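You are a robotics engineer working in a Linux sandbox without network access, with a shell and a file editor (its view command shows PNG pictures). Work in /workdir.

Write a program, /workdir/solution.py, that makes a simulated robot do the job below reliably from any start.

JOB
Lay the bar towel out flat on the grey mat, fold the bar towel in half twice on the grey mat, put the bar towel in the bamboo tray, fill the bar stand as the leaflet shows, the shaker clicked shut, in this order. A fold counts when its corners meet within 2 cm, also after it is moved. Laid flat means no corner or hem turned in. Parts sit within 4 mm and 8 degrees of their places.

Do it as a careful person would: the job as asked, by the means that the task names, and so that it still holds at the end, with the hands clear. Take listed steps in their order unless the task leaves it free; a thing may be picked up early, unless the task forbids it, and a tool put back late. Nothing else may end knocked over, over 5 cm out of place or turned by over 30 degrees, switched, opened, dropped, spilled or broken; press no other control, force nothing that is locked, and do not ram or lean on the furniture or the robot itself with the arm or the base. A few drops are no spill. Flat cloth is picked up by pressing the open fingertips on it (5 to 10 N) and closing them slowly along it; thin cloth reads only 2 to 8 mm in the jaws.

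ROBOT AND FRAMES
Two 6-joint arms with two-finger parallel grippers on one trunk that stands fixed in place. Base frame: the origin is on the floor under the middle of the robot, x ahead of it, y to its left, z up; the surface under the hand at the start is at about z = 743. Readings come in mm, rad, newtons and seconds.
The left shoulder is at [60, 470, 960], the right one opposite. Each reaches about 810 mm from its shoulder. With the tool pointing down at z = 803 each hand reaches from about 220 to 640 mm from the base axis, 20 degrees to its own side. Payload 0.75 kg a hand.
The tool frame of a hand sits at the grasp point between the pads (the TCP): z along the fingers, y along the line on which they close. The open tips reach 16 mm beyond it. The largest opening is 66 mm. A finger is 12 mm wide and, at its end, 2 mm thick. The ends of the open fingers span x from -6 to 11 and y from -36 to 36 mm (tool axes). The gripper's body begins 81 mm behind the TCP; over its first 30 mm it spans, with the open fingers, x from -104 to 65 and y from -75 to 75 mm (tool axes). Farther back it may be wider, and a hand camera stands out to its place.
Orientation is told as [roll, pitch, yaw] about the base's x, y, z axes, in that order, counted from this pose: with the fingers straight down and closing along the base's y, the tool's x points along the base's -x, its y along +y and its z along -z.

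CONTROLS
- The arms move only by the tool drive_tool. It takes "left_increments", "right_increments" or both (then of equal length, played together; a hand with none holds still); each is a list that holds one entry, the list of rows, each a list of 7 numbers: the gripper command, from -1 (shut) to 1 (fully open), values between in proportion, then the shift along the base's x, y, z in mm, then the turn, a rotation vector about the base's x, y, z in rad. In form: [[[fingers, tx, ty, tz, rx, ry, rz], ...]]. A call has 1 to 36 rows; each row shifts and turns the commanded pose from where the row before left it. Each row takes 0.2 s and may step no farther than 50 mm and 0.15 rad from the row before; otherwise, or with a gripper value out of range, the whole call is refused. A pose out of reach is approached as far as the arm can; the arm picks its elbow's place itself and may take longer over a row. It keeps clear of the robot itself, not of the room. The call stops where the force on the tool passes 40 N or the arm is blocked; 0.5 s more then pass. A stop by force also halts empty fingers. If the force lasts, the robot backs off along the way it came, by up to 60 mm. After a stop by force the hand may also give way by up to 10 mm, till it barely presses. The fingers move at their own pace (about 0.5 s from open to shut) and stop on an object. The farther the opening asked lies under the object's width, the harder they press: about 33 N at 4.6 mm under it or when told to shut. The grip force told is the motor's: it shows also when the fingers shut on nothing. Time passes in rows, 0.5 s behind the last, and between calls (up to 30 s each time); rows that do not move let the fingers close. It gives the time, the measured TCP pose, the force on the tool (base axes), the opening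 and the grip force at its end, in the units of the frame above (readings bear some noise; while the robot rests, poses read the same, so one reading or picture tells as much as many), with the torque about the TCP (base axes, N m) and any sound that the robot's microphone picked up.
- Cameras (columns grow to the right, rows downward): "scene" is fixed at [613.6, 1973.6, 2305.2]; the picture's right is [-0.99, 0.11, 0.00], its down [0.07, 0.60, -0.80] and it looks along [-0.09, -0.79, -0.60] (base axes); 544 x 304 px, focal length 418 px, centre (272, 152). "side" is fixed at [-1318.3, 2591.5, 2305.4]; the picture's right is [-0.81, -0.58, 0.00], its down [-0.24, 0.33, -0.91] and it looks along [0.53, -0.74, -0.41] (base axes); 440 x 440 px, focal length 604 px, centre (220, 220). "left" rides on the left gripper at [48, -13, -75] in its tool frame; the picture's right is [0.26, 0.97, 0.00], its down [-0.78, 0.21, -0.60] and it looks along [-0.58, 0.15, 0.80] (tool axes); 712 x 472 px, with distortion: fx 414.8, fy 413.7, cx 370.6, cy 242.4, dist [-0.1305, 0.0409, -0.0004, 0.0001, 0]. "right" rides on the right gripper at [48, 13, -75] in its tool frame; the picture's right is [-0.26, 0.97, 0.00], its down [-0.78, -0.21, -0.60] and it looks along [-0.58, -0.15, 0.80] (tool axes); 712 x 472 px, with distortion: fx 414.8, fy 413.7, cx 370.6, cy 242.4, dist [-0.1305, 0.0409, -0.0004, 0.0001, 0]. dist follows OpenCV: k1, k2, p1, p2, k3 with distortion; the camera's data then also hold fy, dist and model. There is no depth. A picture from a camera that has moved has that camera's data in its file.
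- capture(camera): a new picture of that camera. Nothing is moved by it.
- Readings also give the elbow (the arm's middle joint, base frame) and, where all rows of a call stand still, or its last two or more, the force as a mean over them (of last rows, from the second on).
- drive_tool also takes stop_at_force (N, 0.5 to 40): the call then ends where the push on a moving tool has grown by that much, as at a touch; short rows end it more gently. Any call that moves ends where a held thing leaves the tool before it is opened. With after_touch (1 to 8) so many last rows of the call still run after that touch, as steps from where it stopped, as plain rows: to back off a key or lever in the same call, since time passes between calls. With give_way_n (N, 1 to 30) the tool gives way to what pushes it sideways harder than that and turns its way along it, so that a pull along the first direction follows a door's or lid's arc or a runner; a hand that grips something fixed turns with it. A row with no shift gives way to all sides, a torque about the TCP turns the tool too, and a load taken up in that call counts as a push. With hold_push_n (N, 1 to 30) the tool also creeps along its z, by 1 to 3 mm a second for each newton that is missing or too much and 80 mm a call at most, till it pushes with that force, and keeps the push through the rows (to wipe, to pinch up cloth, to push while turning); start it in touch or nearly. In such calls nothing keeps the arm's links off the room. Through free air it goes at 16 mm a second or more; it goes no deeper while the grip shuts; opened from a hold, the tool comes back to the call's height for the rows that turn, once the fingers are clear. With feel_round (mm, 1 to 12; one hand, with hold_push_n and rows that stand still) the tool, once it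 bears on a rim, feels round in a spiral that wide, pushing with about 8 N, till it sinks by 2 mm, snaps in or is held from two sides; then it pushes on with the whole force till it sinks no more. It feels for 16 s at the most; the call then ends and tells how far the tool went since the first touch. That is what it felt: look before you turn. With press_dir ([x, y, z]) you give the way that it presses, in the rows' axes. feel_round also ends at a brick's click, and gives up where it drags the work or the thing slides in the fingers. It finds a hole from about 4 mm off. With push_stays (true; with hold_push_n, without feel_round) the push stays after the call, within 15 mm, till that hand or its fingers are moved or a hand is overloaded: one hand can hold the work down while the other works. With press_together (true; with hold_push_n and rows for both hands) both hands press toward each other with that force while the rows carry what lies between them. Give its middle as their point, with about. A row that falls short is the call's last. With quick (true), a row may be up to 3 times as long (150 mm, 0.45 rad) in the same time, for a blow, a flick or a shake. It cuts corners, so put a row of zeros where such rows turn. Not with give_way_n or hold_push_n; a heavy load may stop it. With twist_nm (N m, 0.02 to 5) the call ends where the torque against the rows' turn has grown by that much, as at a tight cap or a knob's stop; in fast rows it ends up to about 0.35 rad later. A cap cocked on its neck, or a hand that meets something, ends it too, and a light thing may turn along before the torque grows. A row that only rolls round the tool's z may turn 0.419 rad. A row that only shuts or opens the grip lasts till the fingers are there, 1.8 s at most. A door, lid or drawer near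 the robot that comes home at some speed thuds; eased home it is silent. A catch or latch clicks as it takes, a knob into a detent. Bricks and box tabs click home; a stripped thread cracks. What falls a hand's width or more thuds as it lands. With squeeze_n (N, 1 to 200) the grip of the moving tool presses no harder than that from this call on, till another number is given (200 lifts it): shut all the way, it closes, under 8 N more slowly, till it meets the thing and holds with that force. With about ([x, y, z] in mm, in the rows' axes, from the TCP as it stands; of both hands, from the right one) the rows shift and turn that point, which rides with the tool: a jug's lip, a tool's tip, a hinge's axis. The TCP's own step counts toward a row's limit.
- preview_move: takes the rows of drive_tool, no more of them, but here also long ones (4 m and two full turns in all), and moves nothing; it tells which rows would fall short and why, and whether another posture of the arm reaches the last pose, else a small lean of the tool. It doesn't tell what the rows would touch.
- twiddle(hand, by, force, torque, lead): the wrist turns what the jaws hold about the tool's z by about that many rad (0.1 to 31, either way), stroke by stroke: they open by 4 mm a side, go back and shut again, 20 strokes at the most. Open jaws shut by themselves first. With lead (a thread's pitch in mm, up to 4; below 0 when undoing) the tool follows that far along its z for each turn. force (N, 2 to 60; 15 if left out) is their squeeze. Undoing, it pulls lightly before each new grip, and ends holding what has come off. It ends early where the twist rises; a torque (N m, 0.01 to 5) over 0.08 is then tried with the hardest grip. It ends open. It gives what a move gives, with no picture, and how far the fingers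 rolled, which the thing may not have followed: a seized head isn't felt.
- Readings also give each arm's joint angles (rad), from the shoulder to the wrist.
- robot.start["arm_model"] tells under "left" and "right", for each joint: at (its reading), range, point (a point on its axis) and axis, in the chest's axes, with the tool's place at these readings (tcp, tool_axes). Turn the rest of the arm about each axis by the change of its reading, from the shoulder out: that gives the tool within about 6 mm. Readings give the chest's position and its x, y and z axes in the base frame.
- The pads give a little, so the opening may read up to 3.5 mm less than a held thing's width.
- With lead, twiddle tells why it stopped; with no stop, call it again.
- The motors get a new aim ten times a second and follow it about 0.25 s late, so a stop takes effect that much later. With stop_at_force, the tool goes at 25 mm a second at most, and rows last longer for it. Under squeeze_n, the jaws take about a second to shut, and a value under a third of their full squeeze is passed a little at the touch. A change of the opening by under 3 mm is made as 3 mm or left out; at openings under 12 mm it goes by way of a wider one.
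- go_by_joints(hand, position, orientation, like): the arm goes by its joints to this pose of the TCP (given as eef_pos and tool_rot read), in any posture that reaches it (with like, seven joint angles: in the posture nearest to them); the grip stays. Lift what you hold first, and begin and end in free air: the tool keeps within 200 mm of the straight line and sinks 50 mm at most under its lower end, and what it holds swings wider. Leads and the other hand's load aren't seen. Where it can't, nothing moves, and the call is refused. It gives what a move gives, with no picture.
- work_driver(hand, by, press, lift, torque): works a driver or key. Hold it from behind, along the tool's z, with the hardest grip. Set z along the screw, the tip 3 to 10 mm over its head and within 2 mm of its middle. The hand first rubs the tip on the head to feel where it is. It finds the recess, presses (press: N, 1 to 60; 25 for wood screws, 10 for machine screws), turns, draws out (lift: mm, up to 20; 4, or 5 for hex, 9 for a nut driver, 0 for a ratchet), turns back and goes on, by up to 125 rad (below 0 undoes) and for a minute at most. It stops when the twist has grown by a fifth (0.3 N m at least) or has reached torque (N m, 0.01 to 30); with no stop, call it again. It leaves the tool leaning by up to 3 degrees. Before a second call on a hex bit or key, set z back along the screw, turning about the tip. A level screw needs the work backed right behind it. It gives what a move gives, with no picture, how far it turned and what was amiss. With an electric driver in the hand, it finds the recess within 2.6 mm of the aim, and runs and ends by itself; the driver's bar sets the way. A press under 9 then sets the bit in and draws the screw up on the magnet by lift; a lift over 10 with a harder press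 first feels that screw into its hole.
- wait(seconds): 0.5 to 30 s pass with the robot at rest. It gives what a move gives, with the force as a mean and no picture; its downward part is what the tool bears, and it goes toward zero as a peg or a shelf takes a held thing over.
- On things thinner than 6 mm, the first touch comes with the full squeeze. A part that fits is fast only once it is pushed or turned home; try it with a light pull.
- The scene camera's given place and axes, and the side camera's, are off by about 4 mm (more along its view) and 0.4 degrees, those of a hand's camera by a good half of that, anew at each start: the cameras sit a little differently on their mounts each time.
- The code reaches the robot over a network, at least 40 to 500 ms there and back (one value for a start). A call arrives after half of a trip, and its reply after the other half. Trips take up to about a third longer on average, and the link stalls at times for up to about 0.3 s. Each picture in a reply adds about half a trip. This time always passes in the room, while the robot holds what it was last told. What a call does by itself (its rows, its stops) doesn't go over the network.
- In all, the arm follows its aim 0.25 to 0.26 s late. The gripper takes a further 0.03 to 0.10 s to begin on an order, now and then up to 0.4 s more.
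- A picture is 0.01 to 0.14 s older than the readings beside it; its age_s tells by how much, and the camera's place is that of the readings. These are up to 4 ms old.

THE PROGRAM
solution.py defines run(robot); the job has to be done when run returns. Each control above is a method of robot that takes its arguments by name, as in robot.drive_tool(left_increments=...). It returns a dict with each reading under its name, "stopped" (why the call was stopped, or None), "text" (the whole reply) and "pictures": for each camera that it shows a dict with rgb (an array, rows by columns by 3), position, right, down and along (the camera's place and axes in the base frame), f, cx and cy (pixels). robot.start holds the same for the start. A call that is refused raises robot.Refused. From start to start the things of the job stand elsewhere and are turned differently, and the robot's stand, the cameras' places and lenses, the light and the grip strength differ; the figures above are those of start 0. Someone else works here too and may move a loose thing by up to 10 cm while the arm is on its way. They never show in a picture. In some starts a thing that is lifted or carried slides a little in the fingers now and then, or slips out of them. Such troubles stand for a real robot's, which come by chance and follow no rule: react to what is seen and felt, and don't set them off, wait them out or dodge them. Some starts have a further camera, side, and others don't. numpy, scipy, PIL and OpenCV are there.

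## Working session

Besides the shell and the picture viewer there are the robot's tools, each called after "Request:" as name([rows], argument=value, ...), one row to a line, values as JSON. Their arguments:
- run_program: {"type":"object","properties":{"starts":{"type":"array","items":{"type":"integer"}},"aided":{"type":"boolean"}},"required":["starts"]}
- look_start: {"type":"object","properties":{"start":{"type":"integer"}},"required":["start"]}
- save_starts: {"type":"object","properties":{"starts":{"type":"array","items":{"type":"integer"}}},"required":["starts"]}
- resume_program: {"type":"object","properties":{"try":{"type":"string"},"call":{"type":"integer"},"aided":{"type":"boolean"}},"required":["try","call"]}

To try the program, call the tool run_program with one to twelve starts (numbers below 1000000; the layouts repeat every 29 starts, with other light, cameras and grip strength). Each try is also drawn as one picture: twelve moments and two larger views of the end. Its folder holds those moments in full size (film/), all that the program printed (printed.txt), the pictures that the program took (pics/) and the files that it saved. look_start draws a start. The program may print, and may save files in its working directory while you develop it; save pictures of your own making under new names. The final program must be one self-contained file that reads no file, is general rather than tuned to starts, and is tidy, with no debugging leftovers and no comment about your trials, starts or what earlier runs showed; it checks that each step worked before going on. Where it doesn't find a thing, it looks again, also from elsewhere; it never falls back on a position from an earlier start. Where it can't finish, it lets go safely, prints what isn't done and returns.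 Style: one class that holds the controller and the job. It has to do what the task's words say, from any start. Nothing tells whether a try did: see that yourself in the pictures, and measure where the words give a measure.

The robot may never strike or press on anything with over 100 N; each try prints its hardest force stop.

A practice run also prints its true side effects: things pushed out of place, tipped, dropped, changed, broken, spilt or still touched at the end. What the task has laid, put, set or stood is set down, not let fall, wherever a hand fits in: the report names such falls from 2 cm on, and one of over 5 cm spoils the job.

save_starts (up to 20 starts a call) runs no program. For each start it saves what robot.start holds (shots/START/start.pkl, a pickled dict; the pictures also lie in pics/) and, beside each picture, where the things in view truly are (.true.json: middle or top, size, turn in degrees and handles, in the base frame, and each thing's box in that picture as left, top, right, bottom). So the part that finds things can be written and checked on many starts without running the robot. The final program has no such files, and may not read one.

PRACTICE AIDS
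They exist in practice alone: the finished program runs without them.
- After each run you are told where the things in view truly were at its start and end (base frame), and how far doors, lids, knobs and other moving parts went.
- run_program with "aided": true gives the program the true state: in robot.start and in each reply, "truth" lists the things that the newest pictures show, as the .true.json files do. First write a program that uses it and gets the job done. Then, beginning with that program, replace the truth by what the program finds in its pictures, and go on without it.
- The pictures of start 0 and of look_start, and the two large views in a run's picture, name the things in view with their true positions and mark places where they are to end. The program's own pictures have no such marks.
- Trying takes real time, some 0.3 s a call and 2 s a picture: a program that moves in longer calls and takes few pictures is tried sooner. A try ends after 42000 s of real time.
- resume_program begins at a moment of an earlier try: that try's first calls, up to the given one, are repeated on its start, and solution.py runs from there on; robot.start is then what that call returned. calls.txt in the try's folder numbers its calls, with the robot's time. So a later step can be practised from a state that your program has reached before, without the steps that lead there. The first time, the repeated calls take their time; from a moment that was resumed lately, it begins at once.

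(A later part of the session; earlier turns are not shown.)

```bash
cd /workdir && wc -l src/*.py && ls tools dev
```

```text
    85 src/00_head.py
   262 src/05_funcs.py
   255 src/10_arm.py
   179 src/20_calib.py
   210 src/30_cloth_vision.py
   432 src/40_towel.py
   213 src/50_bar_vision.py
   268 src/60_bar.py
    25 src/90_main.py
  1929 total
dev:
__pycache__
b0.py
bar1.py
bar2.py
bench.py
dry.py
ex.py
full.py
job.py
rig.py
tray1.py
tray2.py
twice.py
v0.py
variants.txt

tools:
anyc.py
anyc2.py
bar.py
bsum.sh
build.py
capst.py
ch.py
cp.py
cset.py
dryall.py
ed.py
ends.py
ev.py
f1.py
f2.py
f2b.py
flat.py
heads.py
inh.py
kinks.py
lab.py
lag.py
last.sh
lay.py
lays.py
lg.py
log.sh
mont.py
moved.py
ortho.py
ov.py
pics.py
pin.py
plan.py
pp.py
pq.py
show.sh
sk.py
sl.sh
sum.py
tc.py
tg.py
tips.py
tm.py
topc.py
trm.py
tw.py
ways.py
```

```bash
cd /workdir && cat src/00_head.py src/40_towel.py
```

```text
"""Fold the bar towel into its tray, then fill the bar stand as the leaflet shows.

Lengths are in mm and angles in rad. A pose is a pair (position, rotation matrix) in the base frame.
"""
from contextlib import suppress

import cv2
import numpy as np
from scipy import ndimage
from scipy.optimize import least_squares
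from scipy.spatial.transform import Rotation

HANDS = ("left", "right")
SIDE = {"left": 1, "right": -1}
OTHER = {"left": "right", "right": "left"}
UP = np.array([0.0, 0.0, 1.0])
FINGERS_DOWN = np.diag([-1.0, 1.0, -1.0])

JOINTS = [0, 1, 3, 4, 5, 6]
# How far each joint trails its command: by friction, and for each N m of load by more friction and by yielding.
JOINT_PLAY = np.array([2.7, 7.0, 2.0, 2.6, 4.2, 2.4]) * 1e-3
LOAD_PLAY = 1.8e-3
JOINT_GIVE = np.array([8.0, 4.5, 5.5, 12.0, 12.0, 0.0]) * 1e-3
# Expected size of an arm's errors: joint zeros, bending per N m of its own weight, shift of its foot.
ARM_ERROR = np.r_[np.radians([1, 1, 1, 3, 3, 3]), np.radians([0.01, 0.1, 0.2, 0.3, 0.6, 0.3]), 6, 3, 2]
# The front and the top of the beam that bears the arms.
BEAM_X, BEAM_Z = 170.0, 850.0

FULL_OPENING = 66.0
TIP = np.array([3.5, 0.0, 15.7])
PAD = np.array([3.0, 0.0, 8.0])
# Straight edges of a finger in the tool frame; y counts outward from the pad.
FINGER_EDGES = np.array([[[7.0, 0.0, 15.65], [0.0, 0.0, 15.69]],
                         [[-2.91, 0.32, 12.0], [-12.57, 2.97, -15.0]],
                         [[8.78, 3.97, 12.0], [13.31, 13.18, -10.0]]])

TABLE_Z = 740.0
MAT_Z = 743.0
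MAT_HALF = np.array([170.0, 220.0])
CLOTH_Z = MAT_Z + 1
TRAY_Z = 746.0
TRAY_RIM_Z = 762.0
TRAY_HALF = np.array([101.5, 126.5])
CHART_ORIGIN = np.array([160.0, -720.0, 0.0])
CHART_SIZE = (720, 1400)

TOWEL_HALF = np.array([137.0, 187.0])
# How far the outermost stripes lie from the two long hems.
STRIPE_MARGINS = (15.3, 23.3)
STRIPE_PITCH = 58.85
SPREAD_TRIES = 16
TOWEL_TRIES = 4
PINCH_FORCE = 5.5
FLAT_CORNER = 0.55
HEM_INSET = 16.0
HEM_BITE = 26.0
CLOTH_GAP = 0.25
PLEAT = 52.0
STRIP_LEAN = 0.25
STRIP_MIDDLE = 68.0
BACK_BITE = 22.0
BACK_THICK = 14.0
BACK_NUDGE = 12.0
BACK_ROLL = -0.3
EDGE_ROLL = 0.35

# Outlines of the round bar parts: pairs of height and radius, from the foot up.
PROFILES = {name: np.array(profile, float) for name, profile in {
    "tin": [(0, 24.5), (75, 27.6), (100, 27.7)],
    "dome": [(0, 26.5), (7.9, 26.5), (8, 28.8), (18, 28.8), (26, 26), (32, 20), (36, 12.6), (48.5, 12)],
    "cap": [(0, 16.8), (20, 16.8), (23, 14.8)],
    "jigger": [(0, 17.5), (35, 9), (39, 9), (74, 17.2)],
    "bottle": [(0, 14), (3, 15.4), (55, 15.5), (67, 7.5), (72.9, 7.5), (73, 9.3), (90, 9.3)],
    "muddler": [(0, 12.5), (30, 13), (72, 8), (84, 8), (107, 11), (114, 11), (123, 8.6), (125, 5)]}.items()}
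# The stand's holes: distance along it from its middle, and radius.
HOLES = {"tin": (-74.7, 27.1), "jigger": (-8.2, 19.6), "bottle": (43.9, 17.2), "muddler": (89.3, 14.6)}
STAND_HALF = np.array([110.0, 40.0])
STAND_Z = 770.0
OVER_BAR_Z = 940.0
GOOD_FIT = 0.5
TOUCH_FORCE = 6.0
LABEL_DEGREES = 125
# For each part, in the leaflet's order: the height at which it is gripped, and how deep it sinks into its seat.
GRIPS = {"tin": (94, 22), "dome": (45, 8), "cap": (15, 13.5), "jigger": (69, 22), "bottle": (81, 22), "muddler": (111, 22)}
SITS_ON = {"dome": "tin", "cap": "dome"}

    # ------------------------------------------------------------------ handling cloth

    def ground(self, point):
        """Height of cloth that lies at a place."""
        if (np.abs((point - self.tray[0]) @ self.tray[1])[:2] < TRAY_HALF).all():
            return TRAY_Z + 4
        return CLOTH_Z if (np.abs(point - self.mat)[:2] < MAT_HALF + 10).all() else TABLE_Z + 1

    def first_clear(self, hand, choices, rises, opening=FULL_OPENING):
        """The first of several lists of poses that is in reach, also some way up and down, and has room."""
        shape = np.r_[hand_shape(opening), TIP + np.outer(np.linspace(-0.5, 0.5, 15), [0, opening, 0])]
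        best, most = None, -np.inf
        for poses in choices:
            if all(self.in_reach(hand, pose, rises) for pose in poses):
                room = min(self.room(placed(pose, shape)) for pose in poses)
                if room > 12:
                    return poses
                if room > most + 1:
                    best, most = poses, room
        if most < 0:
            raise Trouble(f"the {hand} hand cannot get at the towel")
        return best

    def touch_pose(self, hand, point, heading, opening=PLEAT):
        """Both fingertips level at a point, closing across heading or nearly so."""
        choices = sorted((2 * abs(skew) + 0.7 * abs(lean) + 1.5 * back, heading + skew + np.pi * back, lean)
                         for skew in np.linspace(-0.6, 0.6, 7) for lean in np.linspace(-0.5, 0.7, 25) for back in (0, 1))
        return self.first_clear(hand, ([(point - attitude(way, lean) @ lowest_tip(lean), attitude(way, lean))]
                                       for _, way, lean in choices), (-10, 70), opening)[0]

    def facing(self, hand, tip, roll=0.0):
        """A pose that faces the other hand with the fingertips at a point, tipped as far as need be."""
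        axis = unit([-SIDE[hand], -np.clip((tip[2] - CLOTH_Z - 20) / 40, 0, 2), 0])
        rotations = [turn(tilt * axis) @ turn([0, -roll, 0]) @ attitude(-SIDE[hand] * np.pi / 2, 0.1)
                     for tilt in sorted(np.arange(-0.4, 1.5, 0.05), key=abs)]
        return self.first_clear(hand, [[(tip - rotation @ TIP, rotation)] for rotation in rotations], (-5, 12))[0]

    def pair(self, middle, half, roll=0.0):
        return {hand: self.facing(hand, middle + [0, SIDE[hand] * half, 0], roll) for hand in HANDS}

    def span(self):
        return norm(self.tip("left") - self.tip("right"))

    def has_cloth(self, hand):
        return self.opening[hand] == 0 and self.gap(hand) >= CLOTH_GAP

    def check_hold(self, hands):
        if self.now["stopped"]:
            self.set_fingers(hands, 0, 1)
        for hand in hands:
            if not self.has_cloth(hand):
                raise Trouble(f"the towel is not in the {hand} hand")

    def come_down(self, goals, opening):
        """Bring the fingertips from above to just over the cloth."""
        self.opening.update({hand: opening for hand in goals})
        self.swing({hand: raised(pose, 70) for hand, pose in goals.items()})
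        for rise in (14, 4):
            self.glide({hand: [raised(pose, rise)] for hand, pose in goals.items()}, 30)

    def rise(self, hands, height):
        """Raise hands, and more if their command lay so deep under what they pressed on that they stayed there."""
        before, count = {hand: self.tip(hand)[2] for hand in hands}, int(height / 20) + 1
        for _ in range(3):
            self.drive(dict.fromkeys(hands, np.tile([0, 0, height / count, 0, 0, 0], (count, 1))))
            hands = [hand for hand in hands if self.tip(hand)[2] < before[hand] + 4]
            if not hands:
                return

    def close_on_cloth(self, steps, openings):
        """Press the fingertips down, close them slowly along the cloth and lift it a little."""
        if self.drive(steps, dict.fromkeys(steps, openings), **pressing(PINCH_FORCE)):
            self.set_fingers(steps, 0, 3)
        self.rise(steps, 30)
        self.say('pinch', {h: self.gap(h) for h in steps})  #DBG

    def pinch(self, goals, opening=PLEAT):
        """Gather a pleat of the uppermost layer."""
        self.come_down(goals, opening)
        ramp = np.r_[[opening] * 4, np.arange(opening - 10, 2, -10), 0, 0]
        self.close_on_cloth(dict.fromkeys(goals, np.zeros((len(ramp), 6))), ramp)

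    def take_edge(self, hand, point, along, inward, thickness, opening, nudge=0.0):
        """Grip cloth by an edge: one finger holds it down at a point, while the other closes in and scrapes it up.

        A nudge inward first makes the back of a fold rear up. Tells whether the hand has all layers.
        """
        openings = slow_closing(opening)
        choices = sorted((abs(lean) + 4 * abs(skew), skew, lean)
                         for skew in np.linspace(-0.3, 0.3, 5) for lean in np.linspace(-0.5, 0.9, 29))
        path = self.first_clear(hand, (
            [edge_pose(point, turn(skew * UP) @ inward, attitude(bearing(along) + skew, lean), thickness, width)
             for width in openings] for _, skew, lean in choices), (-10, 70), opening - 10)
        self.come_down({hand: path[0]}, opening)
        rows = increments(path)
        if nudge:
            rows = np.r_[rows[:5], np.tile(np.r_[nudge / 3 * inward, 0, 0, 0], (3, 1)), rows[4:]]
            openings = np.r_[[opening] * 4, openings]
        self.close_on_cloth({hand: rows}, openings[1:])
        if self.gap(hand) > 0.22 * thickness:
            return True
        self.let_go([hand])
        return False

    def carry(self, stations, step=30.0):
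        """Lead the hands that hold the towel through a list of poses by hand."""
        stopped = self.glide({hand: [poses[hand] for poses in stations] for hand in stations[0]}, step)
        self.check_hold(stations[0])
        if stopped:
            raise Trouble("the hands were stopped while they carried the towel")

    def tauten(self, middle, half):
        """Lift the towel to a place and part the hands, but not against taut cloth. Tells half of their distance."""
        self.carry([self.pair(middle, min(self.span() / 2, half) - 12)])
        stopped = self.glide({hand: [pose] for hand, pose in self.pair(middle, half).items()}, stop_at_force=18)
        self.check_hold(HANDS)
        self.say('taut', self.span(), 2 * half, bool(stopped), self.force('left'), self.force('right'))  #DBG
        return min(half, self.span() / 2 + (0 if stopped else 4))

    def let_go(self, hands):
        """Open the fingers, but wide only once they have left the cloth."""
        if self.has_cloth("right"):
            self.last_grip = at_height(self.tip("right"), CLOTH_Z)
        self.set_fingers(hands, 20, 2)
        rows = np.tile([0, 0, 14, 0, 0, 0], (5, 1))
        self.drive(dict.fromkeys(hands, rows), dict.fromkeys(hands, [20, 20, 24, 45, FULL_OPENING]))

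    def leave_towel(self):
        """Lower the towel onto the table if a hand still has it, let go, and bring both hands to rest."""
        holding = list(filter(self.has_cloth, HANDS))
        for hand in sorted(HANDS, key=lambda hand: hand in holding):
            if hand in holding[-1:]:
                with suppress(Trouble):
                    if self.tip(hand)[2] > CLOTH_Z + 130:
                        self.trail(hand)
                    position, rotation = self.pose(hand)
                    self.glide({hand: [self.aloft(hand, at_height(position, min(position[2], TRAY_RIM_Z + 30)), rotation)]})
            if self.opening[hand] < FULL_OPENING or self.tip(hand)[2] < CLOTH_Z + 50:
                self.let_go([hand])
            self.swing({hand: self.resting_pose(hand)})

    # ------------------------------------------------------------------ spreading the towel

    def take_corner(self, hand, corner):
        """Take a flat corner by the edge of its long hem, which leaves no pleat. Tells whether the hand has it."""
        self.inset[hand] = HEM_INSET
        with suppress(Trouble):
            for _ in range(3):
                corner = self.inspect_corner(hand, corner["point"])
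                self.say('take', hand, round(corner['score'], 2))  #DBG
                if corner["score"] < FLAT_CORNER - 0.1:
                    break
                point = corner["point"] + HEM_INSET * corner["long"] + HEM_BITE * corner["short"]
                if self.take_edge(hand, point, corner["long"], corner["short"], 2.0, HEM_BITE + 11):
                    return True
        return False

    def take_side(self, hand, towel, corner, axis, inset, bite, *grip):
        """Take the lying towel by a side that runs along one of its axes, at some distance from a corner (two signs)."""
        sides = -towel["axes"].T[:2] * np.array(corner)[:, None]
        along, inward = sides[axis], sides[1 - axis]
        for _ in range(3):
            edge = self.find_edge(hand, towel["middle"] - towel["size"] / 2 @ sides, along, inward, inset)
            if self.take_edge(hand, edge + bite * inward, along, inward, *grip):
                return
        raise Trouble(f"the {hand} hand does not get hold of the towel")

    def take_any_corner(self, view):
        """Pick the towel up with the right hand by what looks most like a corner; after a vain try, by its far end.

        Where several corners may lie on each other, both fingers come down on the uppermost one.
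        """
        fresh = self.folded or self.last_grip is None
        origin, scale = (view["middle"], 400) if fresh else (self.last_grip, 30)
        if self.folded:
            origin, scale = view["middle"] - [70, 90, 0], 100

        def merit(corner):
            return corner["score"] + norm(corner["point"] - origin) / scale + self.dice.uniform(0, 0.1)

        self.swing({"left": self.resting_pose("left")})
        middle = {"point": view["middle"], "inward": -compass(self.outward("right", view["middle"])), "score": 1}
        for corner in sorted(view["corners"], key=merit, reverse=True) + [middle]:
            run, aside, _ = ((view["outline"] - corner["point"]) @ turn(bearing(corner["point"] - origin) * UP)).T
            if self.folded or not fresh and np.ptp(aside[run > -15]) > 55:
                depth, opening = 46, 48
            else:
                depth, opening = 42 if fresh and corner["score"] < FLAT_CORNER else 30, FULL_OPENING
            point = corner["point"] + depth * corner["inward"]
            try:
                pose = self.touch_pose("right", at_height(point, self.ground(point)), bearing(corner["inward"]), opening)
            except Trouble:
                continue
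            self.say('any corner', corner.get('score'), depth, corner["point"] - self.mat)  #DBG
            self.pinch({"right": pose}, opening)
            self.check_hold(["right"])
            self.folded = False
            return
        raise Trouble("the towel is out of reach")

    def trail(self, hand, twist=0.0, farther=0.0):
        """Let the towel hang from one hand, then draw it over the mat so that its far end lies stretched out."""
        x, first = self.towel_place()[0] - 35, -SIDE[hand] * 125
        last = 110 if hand == "left" else -335
        position = self.pose(hand)[0]
        rotation = attitude(SIDE[hand] * (twist - np.pi / 2))
        self.swing({hand: self.aloft(hand, [min(position[0], 540), position[1], 1130], rotation, 25)})
        for point, step in (([x, first, 1200], 45), ([x, first + 0.72 * (last - first), 880], 30),
                            ([x, last - farther, 845 + farther], 25)):
            places = np.linspace(self.pose(hand)[0], point, 4)[1:]
            self.glide({hand: [self.aloft(hand, place, rotation, 25) for place in places]}, step)

    def hold_diagonal(self):
        """Trail the towel by a corner, and take the corner at its far end with the left hand.

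        Tells whether the flap with that corner's long hem will hang on the far side (1) or on the near one (-1).
        """
        self.take_any_corner(self.find_towel())
        for twist, farther, least in ((0.1, 0, 80), (1.3, 30, 80), (0.7, 30, 75), (2.0, 30, 55)):
            self.trail("right", twist, farther)
            self.check_hold(["right"])
            held = self.tip("right")
            view = self.see_towel(self.look_at("left", at_height(held + [0, 310, 0], CLOTH_Z), -1.4))
            end = max(view["corners"], key=lambda c: c["point"][1] + 25 * c["score"], default={"point": held, "score": 0})
            self.say('end len', norm(end["point"] - held), 'score', end.get('score'), 'long' in end and self.open_length(view, end)); self.tw()  #DBG
            is_open = end["score"] > FLAT_CORNER - 0.1 and self.open_length(view, end) >= least
            if norm(end["point"] - held) < (1.61 if is_open else 1.42) * norm(TOWEL_HALF):
                break
            if is_open and self.take_corner("left", end):
                line = at_height(held - end["point"], 0)
                stripes = np.array([self.stripe_direction(view, end["point"] + part * line, 30) for part in (0.15, 0.45, 0.6)])
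                return 1 if np.sin(2 * (bearing(stripes.T) - bearing(line))).sum() > 0 else -1
            self.swing({"left": self.resting_pose("left")})
        raise Trouble("the trailing towel does not end in an open corner")

    def hold_long_hem(self, way):
        """Lay the towel down doubled along its diagonal; the right hand then changes over to the upper flap's corner."""
        place = np.array([400, min(self.mat[1] - 40, -50), CLOTH_Z])
        half = self.tauten(place + 310 * UP, 186)
        wipes = ((70, 240), (-50, 120), (-130, 110), (-140, 280), (-140, 230), (20, 70), (120, 32))
        self.carry([self.pair(place + [-way * x, 0, z], half) for x, z in wipes])
        self.let_go(["right"])
        held = at_height(self.tip("left"), CLOTH_Z)
        view = self.see_towel(self.look_at("right", held + [way * 150, -270, 0], 1.3, 400))

        def merit(corner):
            hem = held - corner["point"]
            stripes = self.stripe_direction(view, corner["point"] + 0.55 * hem + 25 * corner["short"], 35)
            covered = abs(stripes @ corner["long"]) < 0.85
            return corner["score"] + unit(hem) @ corner["long"] / 2 - abs(norm(hem) - 2 * TOWEL_HALF[1] + 25) / 50 - 2 * covered

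        self.say('flap', way, np.array([merit(c) for c in view["corners"]])); self.tw(); self.mark('W')  #DBG
        corner = max(view["corners"], key=merit, default=None)
        if corner is None or merit(corner) <= 0 or not self.take_corner("right", corner):
            raise Trouble("the corner of the towel's upper flap does not lie open")

    def towel_place(self):
        """Where the flat towel's middle belongs: on the mat, toward where the arms reach best and away from the bar."""
        best = [414, min([-25] + [foot[1] - 280 for foot in self.parts.values()])]
        return at_height(np.clip(best, self.mat[:2] - 18, self.mat[:2] + 14), CLOTH_Z)

    def lay_out(self):
        """Let the towel hang from a long hem and draw it onto the mat, toward the robot."""
        left, right = (self.inset[hand] for hand in HANDS)
        place = self.towel_place() + [0, (right - left) / 2, 0]
        half = self.tauten(place + [40, 0, 320], TOWEL_HALF[1] - (left + right) / 2 - 1)
        far = min(230, 665 - place[0])
        stations = ((far, 305, 0, 0), (far - 10, 265, 0, 0), (55, 160, 1, 0.1), (-45, 77, 3, 0.2), (-108, 30, 4, 0.15), (-136, 8, 4, 0.1))
        self.carry([self.pair(place + [x, 0, z], half + stretch, roll) for x, z, stretch, roll in stations], 22)
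        self.say('down', self.span(), self.tip('left') - place, self.tip('right') - place, self.force('left'), self.force('right'))  #DBG
        self.let_go(HANDS)

    def take_hem(self, towel, hems):
        """Take the laid towel by the long hem whose corners lie better, past whatever is turned in at its ends."""
        def merit(way):
            lack = max(2 * TOWEL_HALF[1] - norm(hems[way]["left"]["point"] - hems[way]["right"]["point"]), 10)
            return sum(np.clip(corner["score"], 0.2, 0.72) for corner in hems[way].values()) - lack / 100

        for way in sorted((1, -1), key=merit, reverse=True):
            try:
                for hand in HANDS:
                    self.inset[hand] = HEM_INSET + (36 if hems[way][hand]["score"] < FLAT_CORNER - 0.1 else 0)
                    self.say('hem', way, hand, self.inset[hand])  #DBG
                    self.take_side(hand, towel, (way, SIDE[hand]), 1, self.inset[hand], HEM_BITE, 2.0, HEM_BITE + 11)
                return
            except Trouble as trouble:
                self.say('Trouble:', trouble)  #DBG
                self.leave_towel()
        raise Trouble("the hands do not get hold of a long hem")

    def spread_towel(self):
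        """Lay the towel out flat on the mat, however it lies now. Tells how it lies then."""
        lays = 0
        for attempt in range(SPREAD_TRIES + 1):
            towel = self.survey_mat()
            hems = self.inspect_hems(towel) if towel and len(towel["points"]) > 2.4 * TOWEL_HALF.prod() else None
            if hems and self.lies_flat(towel, hems, min(12 + attempt, 17)):
                self.mark('flat')  #DBG
                return towel
            if attempt == SPREAD_TRIES:
                break
            lays = lays + 1 if hems and lays < 5 else 0
            try:
                if lays:
                    self.take_hem(towel, hems)
                else:
                    self.hold_long_hem(self.hold_diagonal())
                self.lay_out()
                self.mark('laid')  #DBG
            except Trouble as trouble:
                self.say('Trouble:', trouble)  #DBG
                lays += 2
                self.leave_towel()
        raise Trouble("the towel does not lie flat")

    # ------------------------------------------------------------------ folding

    def fold_lengthwise(self, towel):
        """Lift the flat towel by both ends of its middle line, so that its halves fall together, and lay it down.

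        The right hand keeps its hold.
        """
        along, left, right = towel["axes"][:, 1], TOWEL_HALF[1] - 18, 27 - TOWEL_HALF[1]
        self.folded = True
        self.pinch({"left": self.touch_pose("left", towel["middle"] + left * along, bearing(-along)),
                    "right": slanted(towel["middle"] + right * along + 3 * UP, 0.65, np.pi / 2)})
        place = at_height([max(self.mat[0] - 38, 405), self.towel_place()[1]], CLOTH_Z)
        self.carry([{"left": self.facing("left", place + [x, left, z]), "right": slanted(place + [x, right, z + 3], 0.65, np.pi / 2)}
                    for x, z in ((10, 170), (105, 150), (40, 105), (-20, 55), (-70, 20), (-100, 6))], 20)
        self.let_go(["left"])
        self.mark('f1'); self.look('right'); self.tw()  #DBG

    def slant(self, hand, tip, roll, spin=0.0, lean=0.0, yaw=0.0):
        """A slanted pose, with the fingers swung farther away from the shoulder if it takes that."""
        return self.first_clear(hand, ([slanted(tip, roll - SIDE[hand] * more, spin, lean + ahead, yaw)]
                                       for more in np.arange(0.0, 1.5, 0.05) for ahead in (0.0, 0.1, 0.2)), (-8, 10))[0]

    def slide_to_middle(self):
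        """Raise the strip's right end; while the left hand holds its back, the right one slides down to its middle."""
        low, yaw = at_height(self.tip("right"), MAT_Z), 0.3
        along = compass(yaw + np.pi / 2)
        self.carry([{"right": slanted(low + rise, 0.65, np.pi / 2, 0, part * yaw)}
                    for rise, part in (([15, 3, 46], 0.3), ([84, 20, 96], 1))], 15)
        high = self.tip("right")
        away, *grips = (self.slant("left", high + y * along + z * UP, -0.9, np.pi / 2, 0, yaw / 2)
                        for y, z in ((70, 55), (29, -3), (26, -14), (26, -25)))
        self.opening["left"] = 48
        self.swing({"left": away})
        for grip in grips:
            self.set_fingers(["left"], 48, 2)
            self.glide({"left": [grip]}, 12)
            self.set_fingers(["left"], 0, 5)
            if self.gap("left") > 1:
                break
        self.check_hold(["left"])
        self.look('right'); self.say('beside', self.gap('left'), self.tip('left') - high); self.tw()  #DBG
        self.set_fingers(["right"], 36, 2)
        self.glide({"right": [slanted(high - 6 * along + [3, 0, -60], 0.9, np.pi / 2, 0, yaw)]}, 10)
        self.look('right'); self.say('slid', self.tip('right') - high); self.tw()  #DBG
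        self.set_fingers(["right"], 0, 5)
        self.set_fingers(["left"], 30, 2)
        self.drive({"left": np.tile(np.r_[10 * along + 16 * UP, 0, 0, 0], (4, 1))})
        self.carry([{"right": slanted(low + place, 0.8, spin)} for place, spin in (([72, 2, 24], 0.9), ([66, -3, 8], 0.7))], 15)

    def square_grip(self):
        """Let the strip's end rest on the lower finger, turn the right hand square to it and grip again."""
        tip = at_height(self.tip("right"), MAT_Z + 7)
        parts, openings = np.r_[0, 0, 0, np.linspace(0, 1, 7), [1] * 7], np.r_[8, 16, 24, [30] * 7, 24, 18, 12, 6, 0, 0, 0]
        track = [self.joints("right")]
        for part, opening in zip(parts, openings):
            track.append(self.reach("right", slanted(tip, 0.8, 0.7 * (1 - part), STRIP_LEAN * part, 0, opening), track[-1]))
            if track[-1] is None:
                raise Trouble("the right hand cannot turn at the towel's end")
        self.follow({"right": track[1:]}, openings={"right": openings})
        self.check_hold(["right"])

    def lead_edge(self, stations, lean=0.0, yaw=0.0, step=20.0):
        self.carry([{"right": self.slant("right", tip, roll, 0, lean, yaw)} for tip, roll in stations], step)

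    def fold_across(self):
        """Draw the strip by its right end well into that hand's reach, and turn the end over onto the other."""
        tip = self.tip("right")
        corner, axes = self.survey_strip(tip + [0, 60, 0], 280)
        across, along, _ = (corner - tip) @ axes
        bite = 2 * TOWEL_HALF[1] - along
        self.say('held', across, bite, self.gap('right')); self.look('right'); self.tw()  #DBG
        start = at_height([tip[0] + 15, self.mat[1] - MAT_HALF[1] + 42 - TOWEL_HALF[1] + bite], CLOTH_Z + 70)
        self.lead_edge([(at_height(tip - [0, 15, 0], start[2]), 0.7), (start, 0.7)], STRIP_LEAN)
        corner, axes = self.survey_strip(start + [0, along - 150, 0], 150)
        end = corner - axes @ [across - 3.5, 25 + 0.4 * bite, 0]
        self.say('left end', end - self.mat, bearing(axes[:, 0])); self.tw()  #DBG
        arc = ((0.12, 90), (0.35, 120), (0.6, 110), (0.85, 65), (0.97, 30), (1, 16))
        self.lead_edge([(at_height(start + part * (end - start), CLOTH_Z + z), 0.55 - 1.1 * part) for part, z in arc],
                       STRIP_LEAN, bearing(axes[:, 0]))
        self.say('flipped', self.tip('right') - end, self.gap('right')); self.look('right'); self.tw()  #DBG
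        self.set_fingers(["right"], 18, 2)
        self.glide({"right": [self.slant("right", end + [0, y, z], -0.5, 0, STRIP_LEAN)
                              for y, z in ((15, 24), (35, 45), (35, 90))]}, 12)
        self.mark('f2')  #DBG
        return self.check_folds(self.survey_mat())

    def draw_into_tray(self, towel):
        """Take the folded towel by its back and draw it over the rim, with its open end trailing."""
        self.swing({"left": self.resting_pose("left")})
        self.find_tray()
        self.take_side("right", towel, (-1, -1), 0, STRIP_MIDDLE, BACK_BITE, BACK_THICK, BACK_BITE + 19, BACK_NUDGE)
        self.tw()  #DBG
        tips = placed(self.tray, np.array([[0, 90, 70], [0, -35, 45], [0, -70, 12]]))
        self.lead_edge([(tip, BACK_ROLL) for tip in (at_height(self.tip("right") - [0, 5, 0], tips[0, 2]), *tips)],
                       0, bearing(self.tray[1][:, 0]), 15)
        self.drive({"right": np.tile([0, -3, 1, 0, 0, 0], (4, 1))}, {"right": [12, 20, 28, 36]})
        self.rise(["right"], 60)
        self.mark('tray')  #DBG
        self.find_tray()
        towel = self.check_folds(self.survey_tray())
        if (np.abs((towel["points"] - self.tray[0]) @ self.tray[1])[:, :2] > TRAY_HALF + 4).any():
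            raise Trouble("the towel lies on the tray's rim")

    def put_towel_away(self):
        """Spread the towel, fold it twice and put it in the tray; if a step fails, begin anew."""
        for _ in range(TOWEL_TRIES):
            try:
                self.fold_lengthwise(self.spread_towel())
                self.slide_to_middle()
                self.square_grip()
                return self.draw_into_tray(self.fold_across())
            except Trouble as trouble:
                self.say('Trouble (towel):', trouble)  #DBG
                reason = trouble
                self.leave_towel()
        raise reason
```

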